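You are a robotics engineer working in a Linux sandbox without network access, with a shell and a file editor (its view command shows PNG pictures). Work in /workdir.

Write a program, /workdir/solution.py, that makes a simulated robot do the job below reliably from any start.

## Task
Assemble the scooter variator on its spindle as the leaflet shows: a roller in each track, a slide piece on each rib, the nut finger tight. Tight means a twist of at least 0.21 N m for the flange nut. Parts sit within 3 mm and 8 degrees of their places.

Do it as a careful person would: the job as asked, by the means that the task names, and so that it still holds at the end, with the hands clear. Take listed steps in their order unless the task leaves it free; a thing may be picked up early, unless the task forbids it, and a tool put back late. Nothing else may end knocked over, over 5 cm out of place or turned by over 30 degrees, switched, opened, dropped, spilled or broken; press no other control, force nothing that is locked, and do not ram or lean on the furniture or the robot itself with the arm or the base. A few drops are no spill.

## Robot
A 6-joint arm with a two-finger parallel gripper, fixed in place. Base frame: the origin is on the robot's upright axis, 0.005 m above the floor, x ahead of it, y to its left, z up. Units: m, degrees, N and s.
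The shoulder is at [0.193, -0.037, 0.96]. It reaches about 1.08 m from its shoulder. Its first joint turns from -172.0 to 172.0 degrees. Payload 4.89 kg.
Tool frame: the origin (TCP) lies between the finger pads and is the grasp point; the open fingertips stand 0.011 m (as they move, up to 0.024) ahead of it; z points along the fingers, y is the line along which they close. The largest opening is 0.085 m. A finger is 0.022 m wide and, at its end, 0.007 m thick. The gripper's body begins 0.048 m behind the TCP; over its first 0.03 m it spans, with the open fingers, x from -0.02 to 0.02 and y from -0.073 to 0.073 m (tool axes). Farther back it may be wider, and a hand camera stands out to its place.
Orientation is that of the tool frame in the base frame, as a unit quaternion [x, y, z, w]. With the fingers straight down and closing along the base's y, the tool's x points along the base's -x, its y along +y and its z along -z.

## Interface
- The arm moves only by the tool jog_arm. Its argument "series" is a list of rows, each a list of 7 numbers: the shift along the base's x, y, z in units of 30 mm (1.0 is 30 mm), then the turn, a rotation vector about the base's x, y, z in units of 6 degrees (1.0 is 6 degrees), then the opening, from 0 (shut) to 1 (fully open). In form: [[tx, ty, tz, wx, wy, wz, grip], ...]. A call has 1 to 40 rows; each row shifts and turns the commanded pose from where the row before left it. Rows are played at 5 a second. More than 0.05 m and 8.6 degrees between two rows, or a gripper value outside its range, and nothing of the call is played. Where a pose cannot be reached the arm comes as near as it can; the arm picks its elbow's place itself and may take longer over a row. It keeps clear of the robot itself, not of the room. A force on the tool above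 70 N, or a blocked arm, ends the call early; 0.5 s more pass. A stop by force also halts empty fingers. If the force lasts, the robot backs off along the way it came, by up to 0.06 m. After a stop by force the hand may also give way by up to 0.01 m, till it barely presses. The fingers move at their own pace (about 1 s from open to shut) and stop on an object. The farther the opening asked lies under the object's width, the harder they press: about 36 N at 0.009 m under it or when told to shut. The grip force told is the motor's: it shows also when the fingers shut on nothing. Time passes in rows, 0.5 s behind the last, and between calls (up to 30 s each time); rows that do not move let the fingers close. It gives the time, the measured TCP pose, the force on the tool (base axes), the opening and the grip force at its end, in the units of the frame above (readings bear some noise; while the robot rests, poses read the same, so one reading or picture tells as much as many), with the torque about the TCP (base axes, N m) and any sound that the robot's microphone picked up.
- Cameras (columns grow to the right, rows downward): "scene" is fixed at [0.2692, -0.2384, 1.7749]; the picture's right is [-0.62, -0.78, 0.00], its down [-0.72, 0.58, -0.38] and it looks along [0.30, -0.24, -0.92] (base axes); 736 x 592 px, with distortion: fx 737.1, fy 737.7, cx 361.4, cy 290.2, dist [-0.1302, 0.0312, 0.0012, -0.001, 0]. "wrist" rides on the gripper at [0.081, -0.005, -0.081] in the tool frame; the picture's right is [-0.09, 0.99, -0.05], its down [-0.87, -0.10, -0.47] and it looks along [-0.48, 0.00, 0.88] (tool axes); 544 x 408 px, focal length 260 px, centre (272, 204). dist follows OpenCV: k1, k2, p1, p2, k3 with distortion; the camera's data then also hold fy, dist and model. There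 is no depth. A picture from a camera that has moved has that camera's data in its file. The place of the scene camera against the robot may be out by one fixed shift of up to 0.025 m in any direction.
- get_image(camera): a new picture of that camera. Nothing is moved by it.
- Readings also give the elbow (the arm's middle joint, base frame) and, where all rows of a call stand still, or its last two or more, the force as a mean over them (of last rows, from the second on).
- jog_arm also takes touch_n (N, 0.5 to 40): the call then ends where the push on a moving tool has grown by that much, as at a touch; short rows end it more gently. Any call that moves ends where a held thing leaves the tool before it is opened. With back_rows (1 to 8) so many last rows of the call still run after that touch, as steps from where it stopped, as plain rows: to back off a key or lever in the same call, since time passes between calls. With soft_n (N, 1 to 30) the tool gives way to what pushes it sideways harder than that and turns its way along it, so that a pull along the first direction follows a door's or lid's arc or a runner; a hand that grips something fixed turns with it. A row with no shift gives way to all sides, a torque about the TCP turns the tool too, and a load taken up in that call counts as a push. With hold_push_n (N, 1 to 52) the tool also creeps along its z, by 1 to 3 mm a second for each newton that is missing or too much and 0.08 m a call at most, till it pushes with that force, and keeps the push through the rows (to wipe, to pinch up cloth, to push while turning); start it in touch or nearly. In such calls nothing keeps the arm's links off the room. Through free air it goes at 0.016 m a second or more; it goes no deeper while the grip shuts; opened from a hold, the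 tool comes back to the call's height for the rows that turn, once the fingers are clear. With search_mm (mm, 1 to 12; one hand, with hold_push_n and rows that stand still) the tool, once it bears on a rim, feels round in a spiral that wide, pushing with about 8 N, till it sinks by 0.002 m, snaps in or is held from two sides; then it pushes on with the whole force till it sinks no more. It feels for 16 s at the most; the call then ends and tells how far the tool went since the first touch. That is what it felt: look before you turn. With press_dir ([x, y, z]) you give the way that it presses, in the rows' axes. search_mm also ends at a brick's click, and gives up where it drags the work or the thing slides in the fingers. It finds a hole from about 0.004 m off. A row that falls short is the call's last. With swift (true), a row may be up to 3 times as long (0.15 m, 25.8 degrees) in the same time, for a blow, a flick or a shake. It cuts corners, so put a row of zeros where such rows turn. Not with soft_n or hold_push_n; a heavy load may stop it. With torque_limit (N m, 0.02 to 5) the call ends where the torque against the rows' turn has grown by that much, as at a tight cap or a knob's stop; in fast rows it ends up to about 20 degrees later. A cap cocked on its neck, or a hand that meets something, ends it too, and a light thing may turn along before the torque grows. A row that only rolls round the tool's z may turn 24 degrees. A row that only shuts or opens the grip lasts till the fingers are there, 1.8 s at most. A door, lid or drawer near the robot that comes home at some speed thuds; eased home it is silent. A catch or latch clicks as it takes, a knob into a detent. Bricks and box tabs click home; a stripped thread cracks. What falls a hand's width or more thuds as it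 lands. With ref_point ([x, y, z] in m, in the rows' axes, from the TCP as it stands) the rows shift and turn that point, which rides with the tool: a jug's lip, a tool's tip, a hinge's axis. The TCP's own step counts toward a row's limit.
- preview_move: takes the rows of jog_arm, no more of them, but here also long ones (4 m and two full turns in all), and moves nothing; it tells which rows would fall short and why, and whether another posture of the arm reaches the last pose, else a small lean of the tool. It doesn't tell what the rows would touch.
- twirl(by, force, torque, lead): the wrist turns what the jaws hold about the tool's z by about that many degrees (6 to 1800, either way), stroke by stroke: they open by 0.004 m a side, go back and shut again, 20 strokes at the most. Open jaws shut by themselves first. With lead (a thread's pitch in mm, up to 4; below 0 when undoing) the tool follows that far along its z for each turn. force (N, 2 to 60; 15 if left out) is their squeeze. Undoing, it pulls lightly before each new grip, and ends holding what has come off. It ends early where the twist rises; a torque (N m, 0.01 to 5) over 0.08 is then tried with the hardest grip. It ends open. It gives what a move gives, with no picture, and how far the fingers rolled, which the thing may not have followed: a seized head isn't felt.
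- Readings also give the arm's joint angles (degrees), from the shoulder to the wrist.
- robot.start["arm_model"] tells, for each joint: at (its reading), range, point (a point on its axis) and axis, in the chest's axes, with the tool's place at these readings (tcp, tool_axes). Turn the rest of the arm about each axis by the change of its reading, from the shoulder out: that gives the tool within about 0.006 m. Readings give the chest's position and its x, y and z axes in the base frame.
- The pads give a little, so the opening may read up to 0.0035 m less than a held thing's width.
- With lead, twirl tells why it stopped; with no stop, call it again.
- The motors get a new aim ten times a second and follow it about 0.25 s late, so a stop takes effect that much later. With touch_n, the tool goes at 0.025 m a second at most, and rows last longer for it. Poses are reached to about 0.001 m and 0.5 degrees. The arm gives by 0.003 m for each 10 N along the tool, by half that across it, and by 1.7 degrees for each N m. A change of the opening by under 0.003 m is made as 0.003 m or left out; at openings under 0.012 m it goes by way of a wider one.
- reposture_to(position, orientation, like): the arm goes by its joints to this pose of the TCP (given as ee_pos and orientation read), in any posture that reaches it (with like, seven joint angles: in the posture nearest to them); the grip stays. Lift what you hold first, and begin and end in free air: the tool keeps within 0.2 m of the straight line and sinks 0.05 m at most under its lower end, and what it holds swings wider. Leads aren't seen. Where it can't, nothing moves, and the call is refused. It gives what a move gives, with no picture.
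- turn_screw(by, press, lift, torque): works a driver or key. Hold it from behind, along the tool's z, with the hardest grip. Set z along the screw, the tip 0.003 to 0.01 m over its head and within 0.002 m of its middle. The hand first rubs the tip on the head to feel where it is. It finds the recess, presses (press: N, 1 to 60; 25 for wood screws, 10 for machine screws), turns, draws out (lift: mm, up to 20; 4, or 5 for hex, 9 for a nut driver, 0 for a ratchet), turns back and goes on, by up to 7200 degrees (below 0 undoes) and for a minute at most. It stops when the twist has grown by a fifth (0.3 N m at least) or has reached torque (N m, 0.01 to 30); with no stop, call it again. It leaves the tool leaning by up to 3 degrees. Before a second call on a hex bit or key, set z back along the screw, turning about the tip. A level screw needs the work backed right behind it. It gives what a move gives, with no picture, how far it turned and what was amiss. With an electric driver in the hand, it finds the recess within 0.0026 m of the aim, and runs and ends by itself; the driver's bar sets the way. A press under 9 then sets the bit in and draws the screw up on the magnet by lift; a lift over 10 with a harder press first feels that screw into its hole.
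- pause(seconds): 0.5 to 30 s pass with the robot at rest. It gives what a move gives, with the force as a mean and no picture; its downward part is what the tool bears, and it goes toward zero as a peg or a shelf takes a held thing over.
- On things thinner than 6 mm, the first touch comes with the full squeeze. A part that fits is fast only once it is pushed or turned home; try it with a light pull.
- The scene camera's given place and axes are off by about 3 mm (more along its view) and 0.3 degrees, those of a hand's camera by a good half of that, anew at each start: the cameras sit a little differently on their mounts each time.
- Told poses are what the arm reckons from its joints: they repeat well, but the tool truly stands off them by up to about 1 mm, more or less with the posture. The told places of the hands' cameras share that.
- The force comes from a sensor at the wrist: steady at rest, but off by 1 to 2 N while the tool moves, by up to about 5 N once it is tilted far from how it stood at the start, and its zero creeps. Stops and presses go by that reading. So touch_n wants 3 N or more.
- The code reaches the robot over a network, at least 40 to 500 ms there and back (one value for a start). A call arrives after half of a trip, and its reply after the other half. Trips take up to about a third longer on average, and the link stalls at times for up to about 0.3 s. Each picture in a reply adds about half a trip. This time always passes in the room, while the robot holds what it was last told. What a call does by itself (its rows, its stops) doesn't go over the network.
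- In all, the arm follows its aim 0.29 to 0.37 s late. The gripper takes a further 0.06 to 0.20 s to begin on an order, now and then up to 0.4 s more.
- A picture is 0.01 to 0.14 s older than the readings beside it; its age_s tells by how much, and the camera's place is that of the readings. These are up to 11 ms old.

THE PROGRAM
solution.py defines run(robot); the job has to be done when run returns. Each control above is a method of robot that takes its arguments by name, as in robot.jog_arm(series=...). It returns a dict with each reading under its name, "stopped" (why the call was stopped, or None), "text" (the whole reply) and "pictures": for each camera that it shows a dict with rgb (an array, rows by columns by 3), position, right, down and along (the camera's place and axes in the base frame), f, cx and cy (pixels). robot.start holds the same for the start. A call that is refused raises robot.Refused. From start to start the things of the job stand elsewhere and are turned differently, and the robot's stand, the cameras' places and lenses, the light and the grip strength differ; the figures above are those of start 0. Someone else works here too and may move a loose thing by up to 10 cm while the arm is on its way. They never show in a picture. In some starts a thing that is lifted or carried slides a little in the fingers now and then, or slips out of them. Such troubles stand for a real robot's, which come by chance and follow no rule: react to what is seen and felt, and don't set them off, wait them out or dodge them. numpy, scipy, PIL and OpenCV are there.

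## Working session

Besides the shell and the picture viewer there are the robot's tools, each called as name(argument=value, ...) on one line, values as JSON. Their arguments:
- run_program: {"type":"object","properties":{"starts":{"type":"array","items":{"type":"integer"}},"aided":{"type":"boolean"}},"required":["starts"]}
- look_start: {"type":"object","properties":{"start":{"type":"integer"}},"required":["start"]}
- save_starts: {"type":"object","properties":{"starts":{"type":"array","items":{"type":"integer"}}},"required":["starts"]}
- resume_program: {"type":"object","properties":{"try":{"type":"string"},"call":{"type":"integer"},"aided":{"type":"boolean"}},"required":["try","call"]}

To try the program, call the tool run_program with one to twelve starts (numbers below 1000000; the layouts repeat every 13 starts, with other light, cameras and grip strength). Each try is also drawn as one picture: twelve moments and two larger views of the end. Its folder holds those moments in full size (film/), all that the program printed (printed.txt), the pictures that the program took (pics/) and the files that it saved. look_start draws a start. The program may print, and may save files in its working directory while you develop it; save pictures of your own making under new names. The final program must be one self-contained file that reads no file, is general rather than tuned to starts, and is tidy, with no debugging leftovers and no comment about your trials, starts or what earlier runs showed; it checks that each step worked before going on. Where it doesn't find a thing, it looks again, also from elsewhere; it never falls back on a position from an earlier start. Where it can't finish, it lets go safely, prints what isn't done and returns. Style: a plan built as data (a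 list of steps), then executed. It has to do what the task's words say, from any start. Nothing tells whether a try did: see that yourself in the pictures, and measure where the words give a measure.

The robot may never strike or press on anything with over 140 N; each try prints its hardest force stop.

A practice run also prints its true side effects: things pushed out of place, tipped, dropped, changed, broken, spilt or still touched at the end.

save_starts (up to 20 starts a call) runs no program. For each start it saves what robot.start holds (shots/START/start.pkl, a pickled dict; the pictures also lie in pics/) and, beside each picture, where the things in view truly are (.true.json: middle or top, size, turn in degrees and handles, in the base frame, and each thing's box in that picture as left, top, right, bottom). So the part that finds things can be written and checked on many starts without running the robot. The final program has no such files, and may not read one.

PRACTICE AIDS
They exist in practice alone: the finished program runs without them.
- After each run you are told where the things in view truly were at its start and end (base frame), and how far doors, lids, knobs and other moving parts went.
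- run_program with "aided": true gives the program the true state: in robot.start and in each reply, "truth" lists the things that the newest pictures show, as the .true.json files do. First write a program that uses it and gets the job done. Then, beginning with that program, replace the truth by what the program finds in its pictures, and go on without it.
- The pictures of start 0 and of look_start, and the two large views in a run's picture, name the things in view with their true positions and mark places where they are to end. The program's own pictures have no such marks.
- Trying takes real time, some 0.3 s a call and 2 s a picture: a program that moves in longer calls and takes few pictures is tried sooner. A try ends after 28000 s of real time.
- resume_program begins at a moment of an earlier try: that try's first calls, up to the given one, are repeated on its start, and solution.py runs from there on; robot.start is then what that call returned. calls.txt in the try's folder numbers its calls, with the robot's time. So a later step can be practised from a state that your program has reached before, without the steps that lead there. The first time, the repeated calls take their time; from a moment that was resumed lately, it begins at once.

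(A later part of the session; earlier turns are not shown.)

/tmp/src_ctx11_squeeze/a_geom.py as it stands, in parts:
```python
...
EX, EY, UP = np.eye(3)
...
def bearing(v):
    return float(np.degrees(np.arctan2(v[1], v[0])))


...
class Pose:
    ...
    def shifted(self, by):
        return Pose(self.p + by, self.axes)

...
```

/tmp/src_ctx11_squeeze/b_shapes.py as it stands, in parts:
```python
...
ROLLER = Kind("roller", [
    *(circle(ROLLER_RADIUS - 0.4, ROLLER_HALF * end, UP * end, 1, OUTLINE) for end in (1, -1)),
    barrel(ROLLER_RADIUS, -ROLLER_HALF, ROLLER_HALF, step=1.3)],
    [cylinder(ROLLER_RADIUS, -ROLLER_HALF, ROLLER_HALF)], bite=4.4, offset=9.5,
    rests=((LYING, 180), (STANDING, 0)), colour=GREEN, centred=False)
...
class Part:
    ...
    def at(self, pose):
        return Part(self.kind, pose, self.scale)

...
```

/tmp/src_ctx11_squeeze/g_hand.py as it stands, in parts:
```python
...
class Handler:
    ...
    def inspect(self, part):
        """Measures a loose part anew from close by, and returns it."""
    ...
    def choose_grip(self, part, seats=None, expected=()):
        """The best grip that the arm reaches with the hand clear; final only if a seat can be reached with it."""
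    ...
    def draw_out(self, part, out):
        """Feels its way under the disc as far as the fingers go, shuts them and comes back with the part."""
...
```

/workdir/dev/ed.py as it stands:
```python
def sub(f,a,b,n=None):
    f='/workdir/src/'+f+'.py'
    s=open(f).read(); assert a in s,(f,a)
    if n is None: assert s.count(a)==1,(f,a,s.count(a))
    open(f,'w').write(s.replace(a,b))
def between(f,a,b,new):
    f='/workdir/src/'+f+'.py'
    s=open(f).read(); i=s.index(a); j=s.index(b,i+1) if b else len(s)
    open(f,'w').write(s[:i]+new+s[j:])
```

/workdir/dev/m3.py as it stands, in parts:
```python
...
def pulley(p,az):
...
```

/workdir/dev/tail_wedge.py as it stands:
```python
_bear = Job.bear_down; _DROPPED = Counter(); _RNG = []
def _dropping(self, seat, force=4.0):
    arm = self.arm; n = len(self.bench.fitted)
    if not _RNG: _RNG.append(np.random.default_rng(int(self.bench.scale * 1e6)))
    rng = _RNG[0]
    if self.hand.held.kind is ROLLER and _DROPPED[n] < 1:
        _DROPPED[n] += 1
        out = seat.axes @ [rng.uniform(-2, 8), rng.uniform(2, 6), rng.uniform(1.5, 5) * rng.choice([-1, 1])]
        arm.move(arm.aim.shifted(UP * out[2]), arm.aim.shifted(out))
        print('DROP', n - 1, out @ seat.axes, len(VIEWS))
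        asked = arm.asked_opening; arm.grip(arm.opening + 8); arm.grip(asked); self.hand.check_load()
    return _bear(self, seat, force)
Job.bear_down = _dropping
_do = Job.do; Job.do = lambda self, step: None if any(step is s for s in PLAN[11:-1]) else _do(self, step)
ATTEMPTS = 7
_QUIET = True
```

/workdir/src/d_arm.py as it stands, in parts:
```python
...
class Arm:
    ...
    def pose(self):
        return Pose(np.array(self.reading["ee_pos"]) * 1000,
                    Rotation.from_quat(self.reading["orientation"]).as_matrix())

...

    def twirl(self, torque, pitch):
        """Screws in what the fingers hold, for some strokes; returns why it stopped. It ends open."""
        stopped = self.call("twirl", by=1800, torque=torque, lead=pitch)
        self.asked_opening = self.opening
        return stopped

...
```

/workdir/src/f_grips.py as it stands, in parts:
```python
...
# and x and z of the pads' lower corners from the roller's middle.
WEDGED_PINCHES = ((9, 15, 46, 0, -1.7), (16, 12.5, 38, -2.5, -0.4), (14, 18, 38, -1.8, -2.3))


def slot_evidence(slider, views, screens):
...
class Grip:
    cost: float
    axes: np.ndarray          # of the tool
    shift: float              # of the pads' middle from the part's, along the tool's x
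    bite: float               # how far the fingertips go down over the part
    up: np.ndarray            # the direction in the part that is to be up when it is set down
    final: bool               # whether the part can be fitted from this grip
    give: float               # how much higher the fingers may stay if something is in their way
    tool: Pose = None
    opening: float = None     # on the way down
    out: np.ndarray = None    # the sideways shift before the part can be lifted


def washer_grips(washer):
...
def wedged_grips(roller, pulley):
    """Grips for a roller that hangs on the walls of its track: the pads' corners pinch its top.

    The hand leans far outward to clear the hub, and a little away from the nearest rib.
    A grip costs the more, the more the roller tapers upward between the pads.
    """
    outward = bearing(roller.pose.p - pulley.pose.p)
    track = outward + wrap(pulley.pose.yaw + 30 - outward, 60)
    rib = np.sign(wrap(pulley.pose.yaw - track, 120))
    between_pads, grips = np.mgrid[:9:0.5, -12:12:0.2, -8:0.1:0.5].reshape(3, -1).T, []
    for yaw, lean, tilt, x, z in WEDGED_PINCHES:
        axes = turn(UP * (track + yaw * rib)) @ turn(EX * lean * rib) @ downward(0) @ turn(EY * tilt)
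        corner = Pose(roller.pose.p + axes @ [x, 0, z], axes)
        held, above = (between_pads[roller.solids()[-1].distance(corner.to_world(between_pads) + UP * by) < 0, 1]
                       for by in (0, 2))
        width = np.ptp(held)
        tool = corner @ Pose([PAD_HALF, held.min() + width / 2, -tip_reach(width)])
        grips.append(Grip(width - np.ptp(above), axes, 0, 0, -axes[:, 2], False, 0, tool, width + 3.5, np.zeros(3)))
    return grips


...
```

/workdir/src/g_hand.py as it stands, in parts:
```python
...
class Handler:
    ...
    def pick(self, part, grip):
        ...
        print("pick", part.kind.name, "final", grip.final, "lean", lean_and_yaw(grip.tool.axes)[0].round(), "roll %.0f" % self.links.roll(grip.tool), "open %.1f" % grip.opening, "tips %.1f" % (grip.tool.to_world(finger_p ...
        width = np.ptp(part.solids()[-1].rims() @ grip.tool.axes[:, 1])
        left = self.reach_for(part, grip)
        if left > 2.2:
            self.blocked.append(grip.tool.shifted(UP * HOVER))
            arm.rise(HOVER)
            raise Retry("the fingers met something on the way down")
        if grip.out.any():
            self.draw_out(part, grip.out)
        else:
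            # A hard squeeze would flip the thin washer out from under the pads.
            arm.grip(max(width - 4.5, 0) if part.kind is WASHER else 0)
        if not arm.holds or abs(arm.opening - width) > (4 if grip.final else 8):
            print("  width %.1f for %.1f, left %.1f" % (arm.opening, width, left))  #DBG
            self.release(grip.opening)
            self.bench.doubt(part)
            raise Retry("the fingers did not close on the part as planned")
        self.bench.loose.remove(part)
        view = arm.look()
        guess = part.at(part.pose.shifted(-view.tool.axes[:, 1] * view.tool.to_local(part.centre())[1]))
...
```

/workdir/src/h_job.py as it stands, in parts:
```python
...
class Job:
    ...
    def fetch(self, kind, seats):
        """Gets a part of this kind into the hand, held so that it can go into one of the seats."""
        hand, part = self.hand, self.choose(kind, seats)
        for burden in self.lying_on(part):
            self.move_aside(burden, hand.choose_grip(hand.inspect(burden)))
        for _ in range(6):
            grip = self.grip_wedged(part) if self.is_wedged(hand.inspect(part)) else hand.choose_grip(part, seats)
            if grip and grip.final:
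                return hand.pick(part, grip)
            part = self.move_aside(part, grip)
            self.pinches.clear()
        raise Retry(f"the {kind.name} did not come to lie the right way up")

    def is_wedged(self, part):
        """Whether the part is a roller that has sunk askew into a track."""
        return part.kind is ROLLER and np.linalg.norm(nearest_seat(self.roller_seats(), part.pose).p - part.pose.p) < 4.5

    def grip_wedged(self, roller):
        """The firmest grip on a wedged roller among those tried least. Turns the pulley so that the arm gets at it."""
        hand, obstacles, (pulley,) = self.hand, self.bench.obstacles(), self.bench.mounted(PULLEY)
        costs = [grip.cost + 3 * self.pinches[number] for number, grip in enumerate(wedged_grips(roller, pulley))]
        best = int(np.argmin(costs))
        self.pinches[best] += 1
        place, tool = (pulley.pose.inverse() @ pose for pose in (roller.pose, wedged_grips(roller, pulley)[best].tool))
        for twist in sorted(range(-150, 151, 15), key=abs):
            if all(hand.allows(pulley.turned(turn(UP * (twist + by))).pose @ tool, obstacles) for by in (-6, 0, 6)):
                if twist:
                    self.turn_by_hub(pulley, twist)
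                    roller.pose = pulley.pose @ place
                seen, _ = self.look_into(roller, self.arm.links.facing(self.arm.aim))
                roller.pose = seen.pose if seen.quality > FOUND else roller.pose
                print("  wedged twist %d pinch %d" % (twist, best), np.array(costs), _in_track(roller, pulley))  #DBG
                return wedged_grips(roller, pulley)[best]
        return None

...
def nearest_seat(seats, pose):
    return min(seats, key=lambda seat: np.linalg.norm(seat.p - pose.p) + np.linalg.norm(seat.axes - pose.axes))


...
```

```bash
cd /workdir && cat src/e_bench.py
```

```text
# ------------------------------------------------------------------ the bench and what lies on it

GLIMPSED, FOUND, SURE = 0.42, 0.48, 0.62      # qualities of a fit
LOOSE = dict(shift=(3, 3, 2), twist=(5, 5, 10))


def shades(rgb):
    """Brightness and two hues, on scales on which like steps are alike to tell."""
    return np.log(rgb + 12) @ (CHANNELS.T * np.float32([1, 3, 3]))


def tint(part, views):
    body = 0.75 * part.hull() + 0.25 * part.centre()
    return shades(np.median(np.vstack([view.colours(body) for view in views]), 0))


class Chart:
    """Top-down maps of the bench round the spindle, drawn from several views."""
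    CELL, CORNER, SIZE = 1.25, np.array([-380.0, -320.0]), (760, 500)

    def __init__(self, frame, views):
        self.frame, self.views, self.edge_maps = frame, views, {}

    def place(self, row, column, height=0.0):
        u, v, height = np.broadcast_arrays(column * self.CELL, row * self.CELL, height)
        return self.frame.to_world(np.stack([u, v, height], -1) + [*self.CORNER, 0])

    def near(self, point, radius):
        """Which cells lie that near to the point."""
        return np.linalg.norm((self.place(*np.indices(self.SIZE[::-1])) - point)[..., :2], axis=2) < radius

    def draw(self, height, feature, screen=None):
        """A feature of the pictures beside the screen, laid on the plane at that height; steep views count most."""
        cells = np.float32([[0, 0], [1, 0], [0, 1]])
        rows, columns = np.mgrid[:self.SIZE[1]:10, :self.SIZE[0]:10] + 5
        total, weight = 0.0, 1e-3
        for view in self.views:
            origin, right, up = view.camera.to_local(self.place(cells[:, 1], cells[:, 0], height))
            lens = np.array([[view.focal[0], 0, view.middle[0]], [0, view.focal[1], view.middle[1]], UP])
            image, free = (cv2.warpPerspective(source, lens @ np.c_[right - origin, up - origin, origin],
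                                               self.SIZE, flags=cv2.INTER_LINEAR | cv2.WARP_INVERSE_MAP)
                           for source in (view.rgb, view.free_beside(screen.rims()) if screen else view.free))
            sight = view.camera.p - self.place(rows, columns, height)
            steep = unit(sight)[..., 2] ** 5 * (sight @ view.camera.axes[:, 2] < 0)
            share = np.float32(cv2.resize(steep, self.SIZE) * cv2.erode(free, np.ones((7, 7))))[..., None]
            total, weight = total + share * np.atleast_3d(feature(np.float32(image))), weight + share
        return np.squeeze(total / weight)

    def edges(self, height):
        def directions(rgb):
            image = cv2.GaussianBlur(rgb @ CHANNELS.T, (0, 0), 0.6)
            return edge_field(cv2.Scharr(image, -1, 1, 0) / 32, cv2.Scharr(image, -1, 0, 1) / 32)

        height = 2.5 * round(height / 2.5)
        if height not in self.edge_maps:
            self.edge_maps[height] = self.draw(height, directions)
        return self.edge_maps[height]

    def outline(self, points, normals, height):
        """How well a level outline matches the edges, for each place of its origin."""
        half = int(abs(points).max() / self.CELL) + 2
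        kernel = np.zeros((2 * half + 1, 2 * half + 1, 2), np.float32)
        (x, y), cells = normals.T[:2], np.round(points / self.CELL).astype(int) + half
        np.add.at(kernel, (cells[:, 1], cells[:, 0]), np.c_[x * x - y * y, 2 * x * y] / len(points))
        return sum(cv2.filter2D(self.edges(height)[..., i], -1, kernel[..., i],
                                borderType=cv2.BORDER_CONSTANT) for i in (0, 1))

    def views_of(self, point):
        """The nearest and steepest views that show the point."""
        return sorted((view for view in self.views if view.shows(point)[0]),
                      key=lambda view: np.linalg.norm((view.camera.p - point) * [1.5, 1.5, 1]))[:5]

    def colours(self):
        """The bench's shades where it is in sight, blurred to the size of a small part."""
        image = self.draw(12, shades, VARIATOR.placed(self.frame, 1.05))
        unseen = cv2.dilate(np.uint8(image[..., 0] < 2), np.ones((9, 9)))
        return np.where(unseen[..., None], np.nan, ring_mean(image, 0, 6 / self.CELL))

    def spots(self, image, radius, inner, outer):
        """How much a round patch stands out from a ring about it."""
        return ring_mean(image, 0, radius / self.CELL) - ring_mean(image, inner / self.CELL, outer / self.CELL)

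    def signs(self, kind, scale, lift):
        """How much each place looks like such a part, lying lift above the bench."""
        if kind is ROLLER:
            green = self.draw(lift + 10, lambda rgb: np.maximum(
                np.log((rgb[..., 1] + 12) / (np.maximum(rgb[..., 0], rgb[..., 2]) + 12)), 0))
            return self.spots(green, 5, 11, 15)
        if kind is SLIDER:
            white = self.draw(lift + 12, lambda rgb: rgb.min(2))
            return self.spots(cv2.morphologyEx(white, cv2.MORPH_TOPHAT, np.ones((19, 19))), 4, 12, 16)
        out = np.array([heading(a) for a in range(0, 360, 3)])
        return np.mean([self.outline(out * r * scale, out, z * scale + lift) for r, z in kind.rings], 0)


def oddness(colours):
    """How much each place on a chart differs from most of its surroundings."""
    gaps = [np.linalg.norm(colours - np.roll(colours, step, (0, 1)), axis=2)
            for step in np.int32(COMPASS[:, :2] * 26 / Chart.CELL)]
    return np.nan_to_num(np.sort(gaps, 0)[4])


def find_board(chart):
    edges = BOARD.edges
    at, = peaks(chart.outline(edges[:, :2], np.cross(edges[:, 3:6], UP), 10), 1, 1)
    return fit(Part(BOARD, Pose(chart.place(*at), chart.frame.axes), 1.0), chart.views,
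               shift=(5, 5, 0.01), growth=0.02)


def find_leaflet(chart):
    """The leaflet as a slab that leans back from its foot, and the two ends of that foot."""
    white = chart.draw(3, lambda rgb: rgb.min(2))
    white[:int((90 - chart.CORNER[1]) / chart.CELL)] = 0
    sheet = cv2.morphologyEx(np.uint8(white > 0.65 * np.percentile(white, 98)), cv2.MORPH_OPEN, np.ones((5, 25)))
    columns = np.flatnonzero(sheet.any(0))
    if len(columns) < 80:
        return [], []
    foot = chart.place(sheet.argmax(0)[columns], columns)
    dx, dy, x, y = cv2.fitLine(np.float32(foot[:, :2]), cv2.DIST_L1, 0, 0.01, 0.01).ravel()
    along = np.array([dx, dy, 0]) * np.sign(np.array([dx, dy, 0]) @ chart.frame.axes[:, 0])
    edge = Pose([x, y, chart.frame.p[2]], turn(UP * bearing(along)))
    spread = edge.to_local(foot)
    left, right = np.percentile(spread[abs(spread[:, 1]) <= np.median(abs(spread[:, 1])) + 5, 0], (0, 100))
    slab = edge @ Pose([(left + right) / 2, 0, 0], turn(-EX * 30)) @ Pose([0, 60, -10])
    return [Solid(slab, 340, 0, ((right - left) / 2 + 10, 60))], [edge.to_world(EX * x) for x in (left, right)]


def find_rack(chart):
    """The rack beside the bench, as a wall through the near face of its blue post."""
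    ground = chart.place(*np.mgrid[:chart.SIZE[1]:2, :chart.SIZE[0]:2])
    blue, seen = 0, 1
    for view, height in itertools.product(chart.views, range(0, 260, 40)):
        pixels = view.project(ground + UP * height)
        rgb, free = sample(view.rgb, pixels).astype(int), sample(view.free, pixels, cv2.INTER_NEAREST) > 0
        blue, seen = blue + (free & (rgb[..., 2] > 1.5 * rgb[..., 0] + 5)), seen + free
    post = chart.frame.to_local(ground[(blue > 0.7 * seen) & (seen > 4)])
    post = post[abs(post[:, 0]) > 2 * BASE_HALF]
    if len(post) < 20:
        return []
    face = post[abs(post[:, 0]).argsort()[2]]
    return [block((200, 400), -100, 900, face[:2] + [200 * np.sign(face[0]), 370]).placed(chart.frame, 1)]


def taken(point, parts):
    """Whether one of the parts is in that place already."""
    return any(solid.distance(point) < (-1 if part.kind.large else 2)
               or (apart(point, part.centre()) < 8 and solid.distance(point) < 6 and part.kind is not BOARD)
               for part in parts for solid in part.solids())


class Bench:
    """What is known of the workplace: the fixed things, the loose parts and the fitted ones."""

    def __init__(self, base, views):
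        self.base, self.scale = base, base.scale
        self.frame = Pose(base.pose.p, turn(UP * base.pose.yaw))
        self.loose, self.fitted, self.doubted = [], [], []
        self.tints = {}               # of each kind, as it was first seen
        chart = Chart(self.frame, views)
        self.first_colours = chart.colours()
        board, (leaflet, leaflet_foot) = find_board(chart), find_leaflet(chart)
        self.walls = leaflet + find_rack(chart)
        self.fixed = [base, board] if board.quality > FOUND else [base]
        self.top = block((2000, 2000), -200, 0).placed(self.frame, 1)
        self.recess = RECESS.placed(self.frame, self.scale)
        self.footprints = [*leaflet_foot, *np.vstack([part.hull() for part in self.fixed])]

    def things(self, but=None):
        return [part for part in self.fixed + self.fitted + self.loose if part is not but]

    def solids(self, but=None):
        return [solid for part in self.things(but) for solid in part.solids()]

    def stack(self):
        return [solid for part in [self.base] + self.fitted for solid in part.solids()]

    def obstacles(self, but=None):
        """What the hand has to avoid; it goes under the disc only for a part that lies there."""
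        return self.solids(but) + self.walls + [self.top] + ([] if but and self.way_out(but).any() else [self.recess])

    def way_out(self, part):
        """The shift that a part needs to come out from under the disc."""
        return heading(bearing(part.centre() - self.frame.p)) * 11 * (clearance(part.hull(), [self.recess]) < 0.5)

    def mounted(self, kind):
        return [part for part in self.fitted if part.kind is kind]

    def shift_with_riders(self, part, pose):
        """Notes a new pose of the pulley or the plate; what sits in it goes along."""
        for rider in self.mounted(ROLLER if part.kind is PULLEY else SLIDER):
            rider.pose = pose @ part.pose.inverse() @ rider.pose
        part.pose = pose

    def ground(self, point, but=None):
        """The spot on which a part would rest there."""
        ceiling = self.recess.height - 1 if self.recess.distance(point) < 1 else 100
        column = np.array([[*point[:2], self.frame.p[2] + z] for z in np.arange(0, ceiling, 0.2)])
        inside = np.any([solid.distance(column) <= 0 for part in self.things(but) if part.kind.large
                         for solid in part.solids()], 0)
        return column[max(np.flatnonzero(inside), default=0)]

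    def bedded(self, washer):
        """The washer as it would rest there; pictures tell its height and lean less well."""
        spots = np.vstack([COMPASS * radius for radius in np.linspace(7, WASHER.radius, 5) * self.scale])
        heights = [self.ground(washer.pose.p + spot)[2] for spot in spots]
        x, y, z = linprog(UP, -(spots + UP), np.negative(heights), bounds=(None, None)).x
        pose = Pose([*washer.pose.p[:2], z + WASHER.high * self.scale], swing(UP, unit(np.array([-x, -y, 1]))))
        print("  bedded", pose.p - washer.pose.p, "%.1f" % angle_between(pose.axes[:, 2], washer.upmost()), self.fixed[-1].pose.to_local(pose.p) / self.fixed[-1].scale)  #DBG
        plausible = abs(pose.p[2] - washer.pose.p[2]) < 2.5 and angle_between(pose.axes[:, 2], washer.upmost()) < 7
        return washer.at(pose) if plausible else washer

    def uneven(self, point):
        """Whether the point is over the pulley or the plate, on which nothing lies level."""
        return any(part.kind in (PULLEY, PLATE) and apart(part.pose.p, point) < part.kind.radius
                   and point[2] > part.foot() - 5 for part in self.things())

    def recognise(self, kind, point, views, reach=5.0, but=None):
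        """The best explanation of the views by such a part, lying anyhow near the point."""
        guesses = ways_to_lie(kind, self.scale, self.ground(point, but))
        if self.uneven(point) and not kind.large:
            guesses += ways_to_lodge(kind, self.scale, self.ground(point, but))
        return best_fit(guesses, views, reach, self.solids(but), keep=3 + len(guesses) // 50, **LOOSE)

    def misgivings(self, part, views):
        """What speaks against a find: it is sunk in or leans on nothing, has a strange colour, or misled before."""
        hull, firm = part.hull(), [self.top, *(solid for other in self.fixed for solid in other.solids())]
        sunk = max(0, -clearance(hull, firm) - 3, (self.ground(part.centre()) - part.centre())[2])
        raised_side = hull[np.argsort(hull[:, :2] @ part.upmost()[:2])[:len(hull) * 2 // 5]]
        afloat = (part.kind is WASHER) * max(0, clearance(raised_side, self.obstacles(part), 7) - 3)
        shade = tint(part, views)
        strange = 0 if part.kind.large else abs(shade - self.tints.get(part.kind, shade)).max()
        doubts = sum(other.kind is part.kind and taken(part.centre(), [other]) for other in self.doubted)
        return 0.04 * sunk + 0.05 * afloat + 0.3 * max(strange - 0.5, 0) + 0.15 * doubts

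    def doubt(self, part):
        """Forgets a loose part that was not what it seemed, or not there."""
        if part in self.loose:
            self.loose.remove(part)
            self.doubted.append(part)

    def inside(self, points):
        """How far each point lies inside the area on which the things of the job have stood."""
        sides = ConvexHull(np.array(self.footprints)[:, :2]).equations
        return -(points[..., :2] @ sides[:, :2].T + sides[:, 2]).max(-1)

    def take_stock(self, views, wanted):
        """Checks the loose parts it knows and looks for the others; wanted counts them by kind.

        Parts in plain sight come first. The rest may lie anyhow, most likely where the bench has changed.
        """
        chart = Chart(self.frame, views)
        self.loose = [part for part in self.loose if wanted[part.kind] and part.quality > FOUND and best_fit(
            [part], chart.views_of(part.centre()), 3, self.solids(part), **LOOSE).quality > GLIMPSED]
        ground, colours = chart.place(*np.indices(chart.SIZE[::-1])), chart.colours()
        back = self.frame.to_local(self.footprints)[:, 1].max() + 5
        odd = oddness(colours) * (self.inside(ground) > -70) * (self.frame.to_local(ground)[..., 1] < back)
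        new = np.minimum(odd, oddness(colours - self.first_colours))
        others = peaks(new + 0.2 * odd, 15 / chart.CELL, 24)
        likely = np.where(chart.near(self.frame.p, PULLEY.radius), 0.1, np.minimum(new, 0.25))
        for least, more, bonus in ((SURE, [], 0 * new), (GLIMPSED, others, likely)):
            for kind in (PULLEY, PLATE, ROLLER, BUSH, NUT, WASHER, SLIDER):
                count = wanted[kind] - sum(part.kind is kind for part in self.loose)
                if count > 0:
                    cells = self.promising(kind, wanted[kind] + 7, chart) + more
                    self.gather(kind, count, least, chart, {cell: bonus[cell] for cell in cells})
        for part in self.loose:
            self.tints.setdefault(part.kind, tint(part, chart.views_of(part.centre()) or views))
            self.footprints += [part.centre()] if part.quality > FOUND else []
        print("stock", [(p.kind.name[:6], round(p.quality, 2)) for p in self.loose if p.quality < 0.6], len(self.loose), "of", sum(wanted.values()))  #DBG

    def promising(self, kind, count, chart):
        """The cells that look most like such a part: so many on the bench, and a few on the work."""
        on_bench = np.max([chart.signs(kind, self.scale, lift) for lift in (0, 5, 10)], 0)
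        on_work = chart.signs(kind, self.scale, self.ground(self.frame.to_world([26, 0, 100]))[2] - self.frame.p[2])
        work = chart.near(self.frame.p, PULLEY.radius)
        vacant = work & ~np.any([chart.near(part.centre(), 12) for part in [self.base] + self.fitted], 0)
        return peaks(on_bench * ~work, 11 / chart.CELL, count) + peaks(on_work * vacant, 8 / chart.CELL, 4)

    def gather(self, kind, count, least, chart, cells):
        """Examines the cells, each with its bonus, and adds up to count finds of at least that merit."""
        merits = {}
        for cell, bonus in cells.items():
            spot = self.ground(chart.place(*cell, 100))
            views = chart.views_of(spot + UP * 8)
            if len(views) > 1 and not taken(spot + UP * 4, self.things()):
                part = self.recognise(kind, spot, views)
                part.quality -= self.misgivings(part, views)
                merits[part] = part.quality + bonus
                _cand(self, part, bonus, self.misgivings(part, views), least)  #DBG
            if len(self.distinct(merits, SURE + max(cells.values()))) >= count:
                break
        self.loose += self.distinct(merits, least)[:count]

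    def round_disc(self, step):
        """Spots under the disc's rim, so many degrees apart."""
        return [self.frame.to_world((heading(a) * RECESS.radius + UP * BASE_TOP) * self.scale)
                for a in range(0, 360, step)]

    def gather_under_disc(self, kind, views):
        """Adds the best find of that kind, if there is one, from views all round the disc."""
        merits = {}
        for spot in self.round_disc(10):
            outward = bearing(spot - self.frame.p)
            near = sorted(views, key=lambda view: abs(wrap(bearing(view.camera.p - spot) - outward)))[:2]
            part = self.recognise(kind, spot, near, 7)
            part.quality = merits[part] = part.quality - self.misgivings(part, near)
            _cand(self, part, 0, self.misgivings(part, near[:2]), FOUND)  #DBG
        print("  under disc", sorted(np.round(list(merits.values()), 2))[-4:])  #DBG
        self.loose += self.distinct(merits, FOUND)[:1]

    def distinct(self, merits, least):
        """The finds of at least that merit that clash with nothing known or better; the best first."""
        found = []
        for part in sorted(merits, key=merits.get, reverse=True):
            if merits[part] > least and not taken(part.centre(), self.things() + found):
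                found.append(part)
        return found

    def free_spots(self, part):
        """Clear places on the bench top for a part, the roomiest and nearest first."""
        spots = self.frame.to_world([[u, v, 0] for u in range(-300, 400, 15) for v in range(-240, 240, 15)])
        inside = self.inside(spots)
        room = np.min([solid.distance(spots + UP * 2) for solid in self.solids() + self.walls], 0) - part.kind.radius
        merit = (np.minimum(room, 35) + 0.6 * np.minimum(inside, 50)
                 - 0.03 * np.linalg.norm(spots - part.centre(), axis=1))
        return [spots[i] for i in np.argsort(-merit) if inside[i] > 5 and room[i] > 4]
```

```bash
cd /workdir/dev && cat rolled.py | head -50; cat slips.py | head -40; cat ed.py
```

```text
import glob,re,pickle,sys,numpy as np
np.set_printoptions(suppress=True,precision=0,linewidth=160)
for f in sorted(glob.glob('/workdir/runs/*/log.txt')):
    run=int(f.split('/')[3][:3])
    if run not in map(int,sys.argv[1:]): continue
    L=open(f).read().split('\n')
    if not any(l.startswith('LOST') for l in L): continue
    try: D=pickle.load(open(f[:-7]+'views.pkl','rb'))
    except Exception as e: print(f,e); continue
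    bp,ba,_=D['base']; loc=lambda p:(np.array(p)-bp)@ba
    for l in L:
        m=re.match(r'pick (.*) final (\w+)',l)
        if m: kind=m.group(1)
        if l.startswith('LOST') and kind in('roller','slide piece','flange nut'):
            t,pos=re.search(r' ([\d.]+) \[(.*)\]',l).groups(); t=float(t); pos=np.array(pos.split(),float)
            before=[v for v in D['views'] if v['clock']<t][-1]
            after=[m for m in D['marks'] if m[0] in('inspect','seat','confirm') and m[1]==kind and D['views'][m[6][0]]['clock']>t and m[5]>.4]
            earlier=[loc(m[2]) for m in after]
            start=loc(before['tool'][0]); x=(before['tool'][1][:,0]@ba)
            near=min(earlier,key=lambda p:np.hypot(*(p-pos)[:2])) if earlier else pos*np.nan
            print(f.split('/')[3],kind[:6],'from',start[:2],'x %.0f'%np.degrees(np.arctan2(x[1],x[0])),'lost',pos,'nearest later',(near-pos)[:2],'z %.0f'%near[2])
import glob, re, collections, sys
picks = collections.Counter(); lost = collections.defaultdict(list); slid = collections.defaultdict(list)
n = 0
for f in sorted(glob.glob('/workdir/runs/*/log.txt')):
    run = int(f.split('/')[3][:3])
    if run not in map(int, sys.argv[1:]): continue
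    n += 1; kind = None
    for l in open(f):
        m = re.match(r'pick (.*) final (\w+)', l)
        if m: kind = m.group(1) + ('' if m.group(2) == 'True' else ' (aside)'); picks[kind] += 1
        if l.startswith('LOST'): lost[kind].append(f.split('/')[3][9:])
        if 'SLID' in l: slid[kind].append(float(re.findall(r'\[(.*?)\]', l)[0].split()[2]))
print(n, 'runs')
for k in sorted(picks): print(k, picks[k], 'lost', len(lost[k]), 'slid', sorted(slid[k]))
def sub(f,a,b,n=None):
    f='/workdir/src/'+f+'.py'
    s=open(f).read(); assert a in s,(f,a)
    if n is None: assert s.count(a)==1,(f,a,s.count(a))
    open(f,'w').write(s.replace(a,b))
def between(f,a,b,new):
    f='/workdir/src/'+f+'.py'
    s=open(f).read(); i=s.index(a); j=s.index(b,i+1) if b else len(s)
    open(f,'w').write(s[:i]+new+s[j:])
```

```bash
cd /workdir/dev && python slips.py 17 18 25 28 38 39 40; python rolled.py 17 18 25 28 38 39 40 2>&1 | tail -50; df -h /workdir | tail -1
```

```text
72 runs
drive bush 72 lost 2 slid []
drive bush (aside) 2 lost 0 slid []
flange nut 64 lost 3 slid [-1.6]
flange nut (aside) 5 lost 0 slid []
ramp plate 65 lost 2 slid []
ramp plate (aside) 21 lost 0 slid []
roller 450 lost 18 slid [1.45, 1.71, 1.81, 2.54]
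roller (aside) 35 lost 0 slid []
slide piece 205 lost 8 slid [1.54, 1.7, 1.81, 2.27, 2.86]
slide piece (aside) 40 lost 0 slid []
sliding pulley 73 lost 2 slid [-0.94, -0.33, 2.72, 3.33, 4.2, 5.28, 6.82]
thrust washer 64 lost 4 slid [1.31]
thrust washer (aside) 1 lost 0 slid []
017_start14 roller from [ -2. -91.] x -83 lost [ -2. -91.  79.] nearest later [3. 9.] z 7
017_start17 roller from [272. 106.] x -96 lost [272. 107.  80.] nearest later [0. 9.] z 9
017_start19 roller from [  13. -155.] x -23 lost [-21. -45. 125.] nearest later [-17.  -7.] z 14
017_start23 roller from [   6. -102.] x 172 lost [ 20. -41. 125.] nearest later [-12.  22.] z 56
018_start13 roller from [ 85. -83.] x -125 lost [-21.  38. 113.] nearest later [  9. -20.] z 57
018_start13 slide  from [ 19. 101.] x -40 lost [ 19. 100.  98.] nearest later [-19.   5.] z 8
018_start19 roller from [ 320. -136.] x -18 lost [252. -96.  80.] nearest later [ 37. -26.] z 7
018_start22 slide  from [  95. -160.] x 153 lost [  78. -113.   79.] nearest later [ 3. -7.] z 8
018_start23 slide  from [-106.  -15.] x -18 lost [-57.   7. 114.] nearest later [29. 15.] z 74
025_start39 slide  from [ 20. 101.] x -40 lost [ 22. 114.  79.] nearest later [-0. -0.] z 9
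025_start41 roller from [-63.  90.] x -86 lost [-63.  90.  81.] nearest later [-12.  12.] z 9
025_start41 slide  from [-157.  107.] x 37 lost [-34.  19. 125.] nearest later [ 2. -0.] z 79
028_start43 roller from [  89. -178.] x -149 lost [  88. -178.   81.] nearest later [-22. 106.] z 7
028_start49 roller from [-67. 106.] x -85 lost [-64. 103.  79.] nearest later [5. 8.] z 8
038_start101 slide  from [-137.   33.] x -19 lost [-137.   33.   78.] nearest later [0. 1.] z 10
038_start102 slide  from [124.  10.] x -39 lost [122.  11.  89.] nearest later [ 1. -1.] z 18
038_start110 roller from [221. 151.] x -118 lost [119. 117.  79.] nearest later [ 28. -11.] z 8
038_start111 roller from [-39.  60.] x -62 lost [-75.  80.  85.] nearest later [16. 24.] z 8
038_start112 roller from [ 36. -65.] x 119 lost [ 21. -38.  90.] nearest later [-16.  12.] z 63
039_start117 roller from [ -79. -122.] x -34 lost [-47. -78.  95.] nearest later [-57.   8.] z 7
039_start117 flange from [  98. -161.] x -117 lost [  98. -161.   73.] nearest later [-0. -0.] z -1
039_start117 flange from [  97. -161.] x -118 lost [ 59. -98.  91.] nearest later [ 5. -9.] z -1
040_start113 roller from [-192.   22.] x -41 lost [-117.    9.   81.] nearest later [-0.  4.] z 8
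040_start113 flange from [  -7. -116.] x -170 lost [ -2. -48. 130.] nearest later [ 2. 48.] z 90
040_start125 slide  from [195. 119.] x -132 lost [105.  47.  99.] nearest later [15. 49.] z 4
040_start128 roller from [ 318. -150.] x -78 lost [-74.  -0. 105.] nearest later [nan nan] z nan
040_start129 roller from [ 352. -155.] x -67 lost [ 260. -129.   81.] nearest later [39. -2.] z 8
040_start132 roller from [-64.  90.] x -86 lost [-66.  94.  80.] nearest later [10. -4.] z 9
040_start132 roller from [223.   7.] x -68 lost [181.   5.  90.] nearest later [9. 1.] z 17
/dev/vda        252G   14G   68G  17% /
```

```bash
cd /workdir && ls runs/056_start155 | head; for r in 017 018 025 028 038 039 040 041 056; do for d in runs/${r}_start*; do [ -d $d ] || continue; if ! cat $d/printed.txt $d/log.txt 2>/dev/null | grep -q "is assembled"; then echo "== $d: $(cat $d/printed.txt $d/log.txt 2>/dev/null| grep -E 'trying|Stopped' | cut -c1-90 | sort | uniq -c | sort -rn | head -2 | tr '\n' '|')"; fi; done; done
```

```text
calls.txt
film
film.png
pics
printed.txt
solution.py
== runs/017_start19:       2 roller 2 into a track: the part slipped out of the fingers; trying again|      2 Stopped: no roller could be found and taken|
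== runs/017_start20:       2 Stopped: no roller could be found and taken|
== runs/017_start22:       2 roller 2 into a track: the fingers did not close on the part as planned; trying again|      2 Stopped: no roller could be found and taken|
== runs/017_start23:       2 sliding pulley over the bush: the part slipped out of the fingers; trying again|      2 roller 2 into a track: the part slipped out of the fingers; trying again|
== runs/018_start22:       2 slide piece 2 onto a rib: the part slipped out of the fingers; trying again|      2 Stopped: no slide piece could be found and taken|
== runs/025_start43:       2 Stopped: the spindle was not found|
== runs/028_start43:      24 slide piece 3 onto a rib: the slide piece is not where it was seen; trying again|      2 roller 4 into a track: the part slipped out of the fingers; trying again|
== runs/028_start52:      22 roller 6 into a track: the roller lies where the fingers cannot take it; trying again|      2 sliding pulley over the bush: the fingers did not close on the part as planned; trying aga|
== runs/038_start104:       2 Stopped: the spindle is not where it was seen|
== runs/039_start113:      20 roller 3 into a track: the roller did not go into its track; trying again|      2 roller 3 into a track: the roller is not where it was seen; trying again|
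== runs/040_start128:      22 roller 6 into a track: no roller is in sight; trying again|      2 roller 6 into a track: the part slipped out of the fingers; trying again|
== runs/041_start143:       9 count the rollers: the roller lies where the fingers cannot take it; trying again|      2 count the rollers: the fingers met something on the way down; trying again|
== runs/056_start150:      11 roller 6 into a track: the roller lies where the fingers cannot take it; trying again|      1 roller 6 into a track: the part slipped out of the fingers; trying again|
== runs/056_start155:      11 roller 6 into a track: no roller is in sight; trying again|      1 roller 6 into a track: the part slipped out of the fingers; trying again|
```

```bash
cd /workdir/dev && python - <<'E'
from ed import *
sub('h_job','''            grip = self.grip_wedged(part) if self.is_wedged(hand.inspect(part)) else hand.choose_grip(part, seats)
''','''            grip = self.grip_on(hand.inspect(part), seats)
''')
between('h_job','    def is_wedged(','    def grip_wedged(','''    def grip_on(self, part, seats):
        """The best grip on a loose part. A roller that has sunk askew into a track needs a special one."""
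        astray = np.linalg.norm(nearest_seat(seats, part.pose).p - part.pose.p) if part.kind is ROLLER else np.inf
        grip = self.hand.choose_grip(part, seats) if astray > 4.5 else None
        return self.grip_wedged(part) if grip is None and astray < 12 else grip

''')
sub('f_grips','''    out: np.ndarray = None    # the sideways shift before the part can be lifted
''','''    out: np.ndarray = None    # the sideways shift before the part can be lifted
    gradual: bool = False     # whether the fingers close little by little, so that the part can turn between them
''')
sub('f_grips','''        grips.append(Grip(width - np.ptp(above), axes, 0, 0, -axes[:, 2], False, 0, tool, width + 3.5, np.zeros(3)))
''','''        grips.append(Grip(width - np.ptp(above), axes, 0, 0, -axes[:, 2], False, 0, tool, width + 3.5, 0 * UP, True))
''')
sub('f_grips','''    outward = bearing(roller.pose.p - pulley.pose.p)
    track''','''    too_high = roller.pose.p[2] - pulley.pose.p[2] - WEDGED_HEIGHT * pulley.scale
    roller = roller.at(roller.pose.shifted(-UP * 0.7 * too_high * (too_high < 1.5)))
    outward = bearing(roller.pose.p - pulley.pose.p)
    track''')
sub('f_grips','''(14, 18, 38, -1.8, -2.3))
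''','''(14, 18, 38, -1.8, -2.3))
WEDGED_HEIGHT = 20.7          # of the middle of a roller that hangs on both walls; pictures tell it less well
''')
sub('d_arm','''    def twirl(''','''    def grip_gradually(self):
        """Closes the fingers in small steps, until they press on something."""
        while self.asked_opening > max(self.opening - 3, 0):
            self.grip(max(self.asked_opening - 3.1, 0))

    def twirl(''')
sub('g_hand','''            self.draw_out(part, grip.out)
        else:''','''            self.draw_out(part, grip.out)
        elif grip.gradual:
            arm.grip_gradually()
        else:''')
E
cd .. && ./build.sh dev/tail_wedge.py && python -c "import solution" && cat build.sh; ls runs | grep -E "^05[89]"
```

```text
2355 solution.py
#!/bin/bash
cd /workdir
if [ "$1" = final ]; then cat src/*.py | grep -v '#DBG' > solution.py; else cat src/*.py dev/tail_common.py "$@" > solution.py; fi
python -c "import solution" && wc -l solution.py
058_start143
058_start148
058_start150
059_start143
059_start148
059_start150
```

```bash
cd /workdir/dev && python - <<'E'
from ed import *
sub('d_arm','max(self.opening - 3, 0)','max(self.opening - 5, 0)')
E
cd .. && ./build.sh dev/tail_wedge.py
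```

```text
2355 solution.py
```

run_program(starts=[143,148,150,145,147,152], aided=true)

```text
start 143: the program ran to its end; ended at 2084 s after 957 calls; force stops 0; side effects: none; picture: runs/061_start143/film.png
truly, at the start (base frame, m): steel drive bush middle [0.586, -0.378, 0.752], turned -45.0 degrees; sliding pulley middle [0.801, -0.302, 0.754], turned -142.0 degrees; green roller middle [0.571, -0.734, 0.743], turned 92.0 degrees; green roller middle [0.581, -0.429, 0.741], turned 68.0 degrees; green roller middle [0.639, -0.581, 0.743], turned -100.0 degrees; green roller middle [0.735, -0.324, 0.743], turned 19.0 degrees; green roller middle [0.464, -0.704, 0.743], turned 125.0 degrees; green roller middle [0.693, -0.295, 0.743], turned -176.0 degrees; gold ramp plate middle [0.845, -0.398, 0.742], turned -64.0 degrees; white slide piece middle [0.737, -0.534, 0.743], turned 177.0 degrees; white slide piece middle [0.662, -0.313, 0.743], turned 65.0 degrees; white slide piece middle [0.648, -0.28, 0.743], turned -17.0 degrees; black thrust washer middle [0.513, -0.529, 0.748], turned -158.0 degrees; flange nut middle [0.519, -0.37, 0.741], turned -50.0 degrees
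truly, at the end (base frame, m): steel drive bush middle [0.692, -0.441, 0.79], turned -72.0 degrees; sliding pulley middle [0.692, -0.442, 0.793], turned -162.0 degrees; green roller middle [0.571, -0.734, 0.743], turned 92.0 degrees; green roller middle [0.581, -0.429, 0.741], turned 68.0 degrees; green roller middle [0.639, -0.581, 0.743], turned -100.0 degrees; green roller middle [0.712, -0.436, 0.794], turned 144.0 degrees; green roller middle [0.675, -0.427, 0.793], turned -43.0 degrees; green roller middle [0.696, -0.42, 0.793], turned -102.0 degrees; gold ramp plate middle [0.845, -0.398, 0.742], turned -64.0 degrees; white slide piece middle [0.737, -0.534, 0.743], turned 177.0 degrees; white slide piece middle [0.662, -0.313, 0.743], turned 65.0 degrees; white slide piece middle [0.648, -0.28, 0.743], turned -17.0 degrees; black thrust washer middle [0.513, -0.529, 0.748], turned -158.0 degrees; flange nut middle [0.519, -0.37, 0.741], turned -50.0 degrees; scooter variator leaflet middle [0.844, -0.647, 0.875], turned -142.0 degrees
Stopped: 7 attempts came to nothing

start 148: the program ran to its end; ended at 2512 s after 1287 calls; force stops 0; side effects: none; picture: runs/061_start148/film.png
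truly, at the start (base frame, m): steel drive bush middle [0.72, 0.281, 0.751], turned -45.0 degrees; sliding pulley middle [0.784, 0.385, 0.753], turned -64.0 degrees; green roller middle [0.848, 0.114, 0.742], turned 0.0 degrees; green roller middle [0.804, 0.148, 0.742], turned 11.0 degrees; green roller middle [0.945, -0.092, 0.742], turned 176.0 degrees; green roller middle [0.942, 0.216, 0.747], turned 133.0 degrees; green roller middle [0.976, -0.026, 0.742], turned 4.0 degrees; green roller middle [0.825, 0.027, 0.752], turned 23.0 degrees; gold ramp plate middle [0.959, 0.374, 0.741], turned -95.0 degrees; white slide piece middle [0.794, 0.196, 0.742], turned 25.0 degrees; white slide piece middle [0.716, 0.192, 0.742], turned -86.0 degrees; white slide piece middle [0.811, 0.07, 0.752], turned 38.0 degrees; black thrust washer middle [0.875, 0.041, 0.747], turned -117.0 degrees; flange nut middle [0.855, 0.3, 0.74], turned 28.0 degrees
truly, at the end (base frame, m): steel drive bush middle [0.888, 0.202, 0.789], turned 164.0 degrees; sliding pulley middle [0.888, 0.203, 0.792], turned 134.0 degrees; green roller middle [0.873, 0.219, 0.792], turned -46.0 degrees; green roller middle [0.904, 0.186, 0.792], turned -46.0 degrees; green roller middle [0.894, 0.223, 0.792], turned -106.0 degrees; green roller middle [0.909, 0.208, 0.792], turned -166.0 degrees; green roller middle [0.867, 0.198, 0.792], turned 14.0 degrees; green roller middle [0.882, 0.182, 0.792], turned -109.0 degrees; gold ramp plate middle [0.959, 0.374, 0.741], turned -95.0 degrees; white slide piece middle [0.794, 0.196, 0.742], turned 25.0 degrees; white slide piece middle [0.716, 0.192, 0.742], turned -86.0 degrees; white slide piece middle [0.811, 0.07, 0.752], turned 38.0 degrees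; black thrust washer middle [0.875, 0.041, 0.747], turned -117.0 degrees; flange nut middle [0.855, 0.3, 0.74], turned 28.0 degrees; scooter variator leaflet middle [1.153, 0.121, 0.862], turned -87.0 degrees

start 150: the program ran to its end; ended at 3909 s after 1750 calls; force stops 0; side effects: none; picture: runs/061_start150/film.png
truly, at the start (base frame, m): steel drive bush middle [0.684, 0.228, 0.751], turned -46.0 degrees; sliding pulley middle [0.73, 0.341, 0.754], turned 169.0 degrees; green roller middle [0.62, 0.099, 0.742], turned -2.0 degrees; green roller middle [0.818, 0.015, 0.752], turned -10.0 degrees; green roller middle [0.656, -0.16, 0.742], turned -165.0 degrees; green roller middle [0.835, 0.293, 0.742], turned 35.0 degrees; green roller middle [0.92, 0.195, 0.742], turned 1.0 degrees; green roller middle [0.865, 0.216, 0.748], turned 18.0 degrees; gold ramp plate middle [0.84, 0.358, 0.741], turned -30.0 degrees; white slide piece middle [0.656, 0.259, 0.742], turned 134.0 degrees; white slide piece middle [0.663, -0.104, 0.742], turned -94.0 degrees; white slide piece middle [0.656, 0.147, 0.742], turned -94.0 degrees; black thrust washer middle [0.782, 0.046, 0.748], turned -114.0 degrees; flange nut middle [0.692, 0.186, 0.74], turned -144.0 degrees
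truly, at the end (base frame, m): steel drive bush middle [0.813, 0.191, 0.79], turned -32.0 degrees; sliding pulley middle [0.813, 0.192, 0.793], turned 27.0 degrees; green roller middle [0.793, 0.182, 0.793], turned -154.0 degrees; green roller middle [0.812, 0.17, 0.792], turned 87.0 degrees; green roller middle [0.833, 0.202, 0.793], turned 27.0 degrees; green roller middle [0.814, 0.213, 0.793], turned -91.0 degrees; green roller middle [0.794, 0.203, 0.794], turned -70.0 degrees; gold ramp plate middle [0.84, 0.358, 0.741], turned -30.0 degrees; white slide piece middle [0.656, 0.259, 0.742], turned 134.0 degrees; white slide piece middle [0.663, -0.104, 0.742], turned -94.0 degrees; white slide piece middle [0.656, 0.147, 0.742], turned -94.0 degrees; black thrust washer middle [0.782, 0.046, 0.748], turned -114.0 degrees; flange nut middle [0.692, 0.186, 0.74], turned -144.0 degrees; scooter variator leaflet middle [1.065, 0.114, 0.857], turned -95.0 degrees
Stopped: 7 attempts came to nothing

start 145: the program ran to its end; ended at 1698 s after 923 calls; force stops 0; side effects: none; picture: runs/061_start145/film.png
truly, at the start (base frame, m): steel drive bush middle [0.663, 0.124, 0.75], turned 86.0 degrees; sliding pulley middle [0.778, 0.23, 0.752], turned -98.0 degrees; green roller middle [0.625, -0.231, 0.741], turned -143.0 degrees; green roller middle [0.642, 0.048, 0.741], turned -15.0 degrees; green roller middle [0.68, -0.232, 0.741], turned 162.0 degrees; green roller middle [0.867, 0.177, 0.743], turned -32.0 degrees; green roller middle [0.771, -0.173, 0.751], turned -173.0 degrees; green roller middle [0.922, 0.081, 0.741], turned 170.0 degrees; gold ramp plate middle [0.899, 0.18, 0.74], turned -93.0 degrees; white slide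 piece middle [0.953, 0.17, 0.741], turned -68.0 degrees; white slide piece middle [0.775, 0.096, 0.747], turned -124.0 degrees; white slide piece middle [0.779, -0.095, 0.751], turned -69.0 degrees; black thrust washer middle [0.721, -0.156, 0.746], turned -93.0 degrees; flange nut middle [0.7, 0.259, 0.739], turned 42.0 degrees
truly, at the end (base frame, m): steel drive bush middle [0.81, 0.044, 0.789], turned 88.0 degrees; sliding pulley middle [0.81, 0.044, 0.792], turned -107.0 degrees; green roller middle [0.789, 0.038, 0.792], turned 13.0 degrees; green roller middle [0.803, 0.022, 0.792], turned -107.0 degrees; green roller middle [0.816, 0.065, 0.792], turned -107.0 degrees; green roller middle [0.794, 0.06, 0.792], turned 133.0 degrees; green roller middle [0.825, 0.028, 0.792], turned 136.0 degrees; gold ramp plate middle [0.899, 0.18, 0.74], turned -93.0 degrees; white slide piece middle [0.953, 0.17, 0.741], turned -68.0 degrees; white slide piece middle [0.726, 0.142, 0.741], turned -124.0 degrees; white slide piece middle [0.779, -0.095, 0.751], turned -69.0 degrees; black thrust washer middle [0.721, -0.156, 0.746], turned -93.0 degrees; flange nut middle [0.7, 0.259, 0.739], turned 42.0 degrees; scooter variator leaflet middle [1.037, -0.067, 0.864], turned -107.0 degrees

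start 147: the program ran to its end; ended at 2842 s after 1442 calls; force stops 0; side effects: none; picture: runs/061_start147/film.png
truly, at the start (base frame, m): steel drive bush middle [0.62, 0.098, 0.758], turned 99.0 degrees; sliding pulley middle [0.633, 0.399, 0.761], turned -140.0 degrees; green roller middle [0.725, 0.079, 0.759], turned 56.0 degrees; green roller middle [0.77, 0.165, 0.759], turned 6.0 degrees; green roller middle [0.925, 0.156, 0.749], turned -106.0 degrees; green roller middle [0.856, -0.011, 0.747], turned 65.0 degrees; green roller middle [0.619, 0.181, 0.749], turned -61.0 degrees; green roller middle [0.833, 0.33, 0.755], turned -138.0 degrees; gold ramp plate middle [0.88, 0.399, 0.748], turned -92.0 degrees; white slide piece middle [0.685, 0.208, 0.749], turned -70.0 degrees; white slide piece middle [0.852, 0.27, 0.755], turned -33.0 degrees; white slide piece middle [0.696, 0.244, 0.749], turned 109.0 degrees; black thrust washer middle [0.751, 0.038, 0.754], turned -99.0 degrees; flange nut middle [0.686, 0.305, 0.747], turned -3.0 degrees
truly, at the end (base frame, m): steel drive bush middle [0.796, 0.269, 0.798], turned 149.0 degrees; sliding pulley middle [0.796, 0.268, 0.801], turned 128.0 degrees; green roller middle [0.725, 0.079, 0.759], turned 56.0 degrees; green roller middle [0.787, 0.247, 0.8], turned 68.0 degrees; green roller middle [0.81, 0.25, 0.8], turned 128.0 degrees; green roller middle [0.783, 0.286, 0.802], turned 132.0 degrees; green roller middle [0.773, 0.266, 0.8], turned 8.0 degrees; gold ramp plate middle [0.88, 0.399, 0.748], turned -92.0 degrees; white slide piece middle [0.685, 0.208, 0.749], turned -70.0 degrees; white slide piece middle [0.913, 0.232, 0.749], turned -48.0 degrees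; white slide piece middle [0.696, 0.244, 0.749], turned 109.0 degrees; black thrust washer middle [0.751, 0.038, 0.754], turned -99.0 degrees; flange nut middle [0.686, 0.305, 0.747], turned -3.0 degrees; scooter variator leaflet middle [1.064, 0.206, 0.864], turned -94.0 degrees
Stopped: 7 attempts came to nothing

start 152: the program ran to its end; ended at 2339 s after 1208 calls; force stops 0; side effects: va roller5 on the floor; picture: runs/061_start152/film.png
truly, at the start (base frame, m): steel drive bush middle [0.54, -0.32, 0.767], turned 90.0 degrees; sliding pulley middle [0.542, -0.225, 0.769], turned 127.0 degrees; green roller middle [0.67, -0.376, 0.763], turned -167.0 degrees; green roller middle [0.648, -0.207, 0.76], turned 48.0 degrees; green roller middle [0.533, -0.554, 0.767], turned -126.0 degrees; green roller middle [0.494, -0.452, 0.757], turned 57.0 degrees; green roller middle [0.715, -0.42, 0.758], turned 136.0 degrees; green roller middle [0.411, -0.436, 0.758], turned 2.0 degrees; gold ramp plate middle [0.687, -0.221, 0.757], turned -91.0 degrees; white slide piece middle [0.448, -0.5, 0.758], turned 62.0 degrees; white slide piece middle [0.506, -0.416, 0.758], turned 36.0 degrees; white slide piece middle [0.482, -0.358, 0.758], turned 75.0 degrees; black thrust washer middle [0.571, -0.613, 0.763], turned -73.0 degrees; flange nut middle [0.495, -0.399, 0.756], turned -112.0 degrees
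truly, at the end (base frame, m): steel drive bush middle [0.611, -0.408, 0.806], turned 89.0 degrees; sliding pulley middle [0.61, -0.409, 0.808], turned 149.0 degrees; green roller middle [0.63, -0.421, 0.808], turned 149.0 degrees; green roller middle [0.611, -0.387, 0.808], turned 89.0 degrees; green roller middle [0.591, -0.397, 0.808], turned -31.0 degrees; green roller middle [0.591, -0.419, 0.808], turned 29.0 degrees; green roller middle [0.63, -0.398, 0.808], turned 28.0 degrees; gold ramp plate middle [0.687, -0.221, 0.757], turned -91.0 degrees; white slide piece middle [0.448, -0.5, 0.758], turned 62.0 degrees; white slide piece middle [0.506, -0.416, 0.758], turned 36.0 degrees; white slide piece middle [0.496, -0.343, 0.758], turned 4.0 degrees; black thrust washer middle [0.571, -0.613, 0.763], turned -73.0 degrees; flange nut middle [0.495, -0.399, 0.756], turned -112.0 degrees; scooter variator leaflet middle [0.863, -0.443, 0.879], turned -90.0 degrees
Stopped: 7 attempts came to nothing
```

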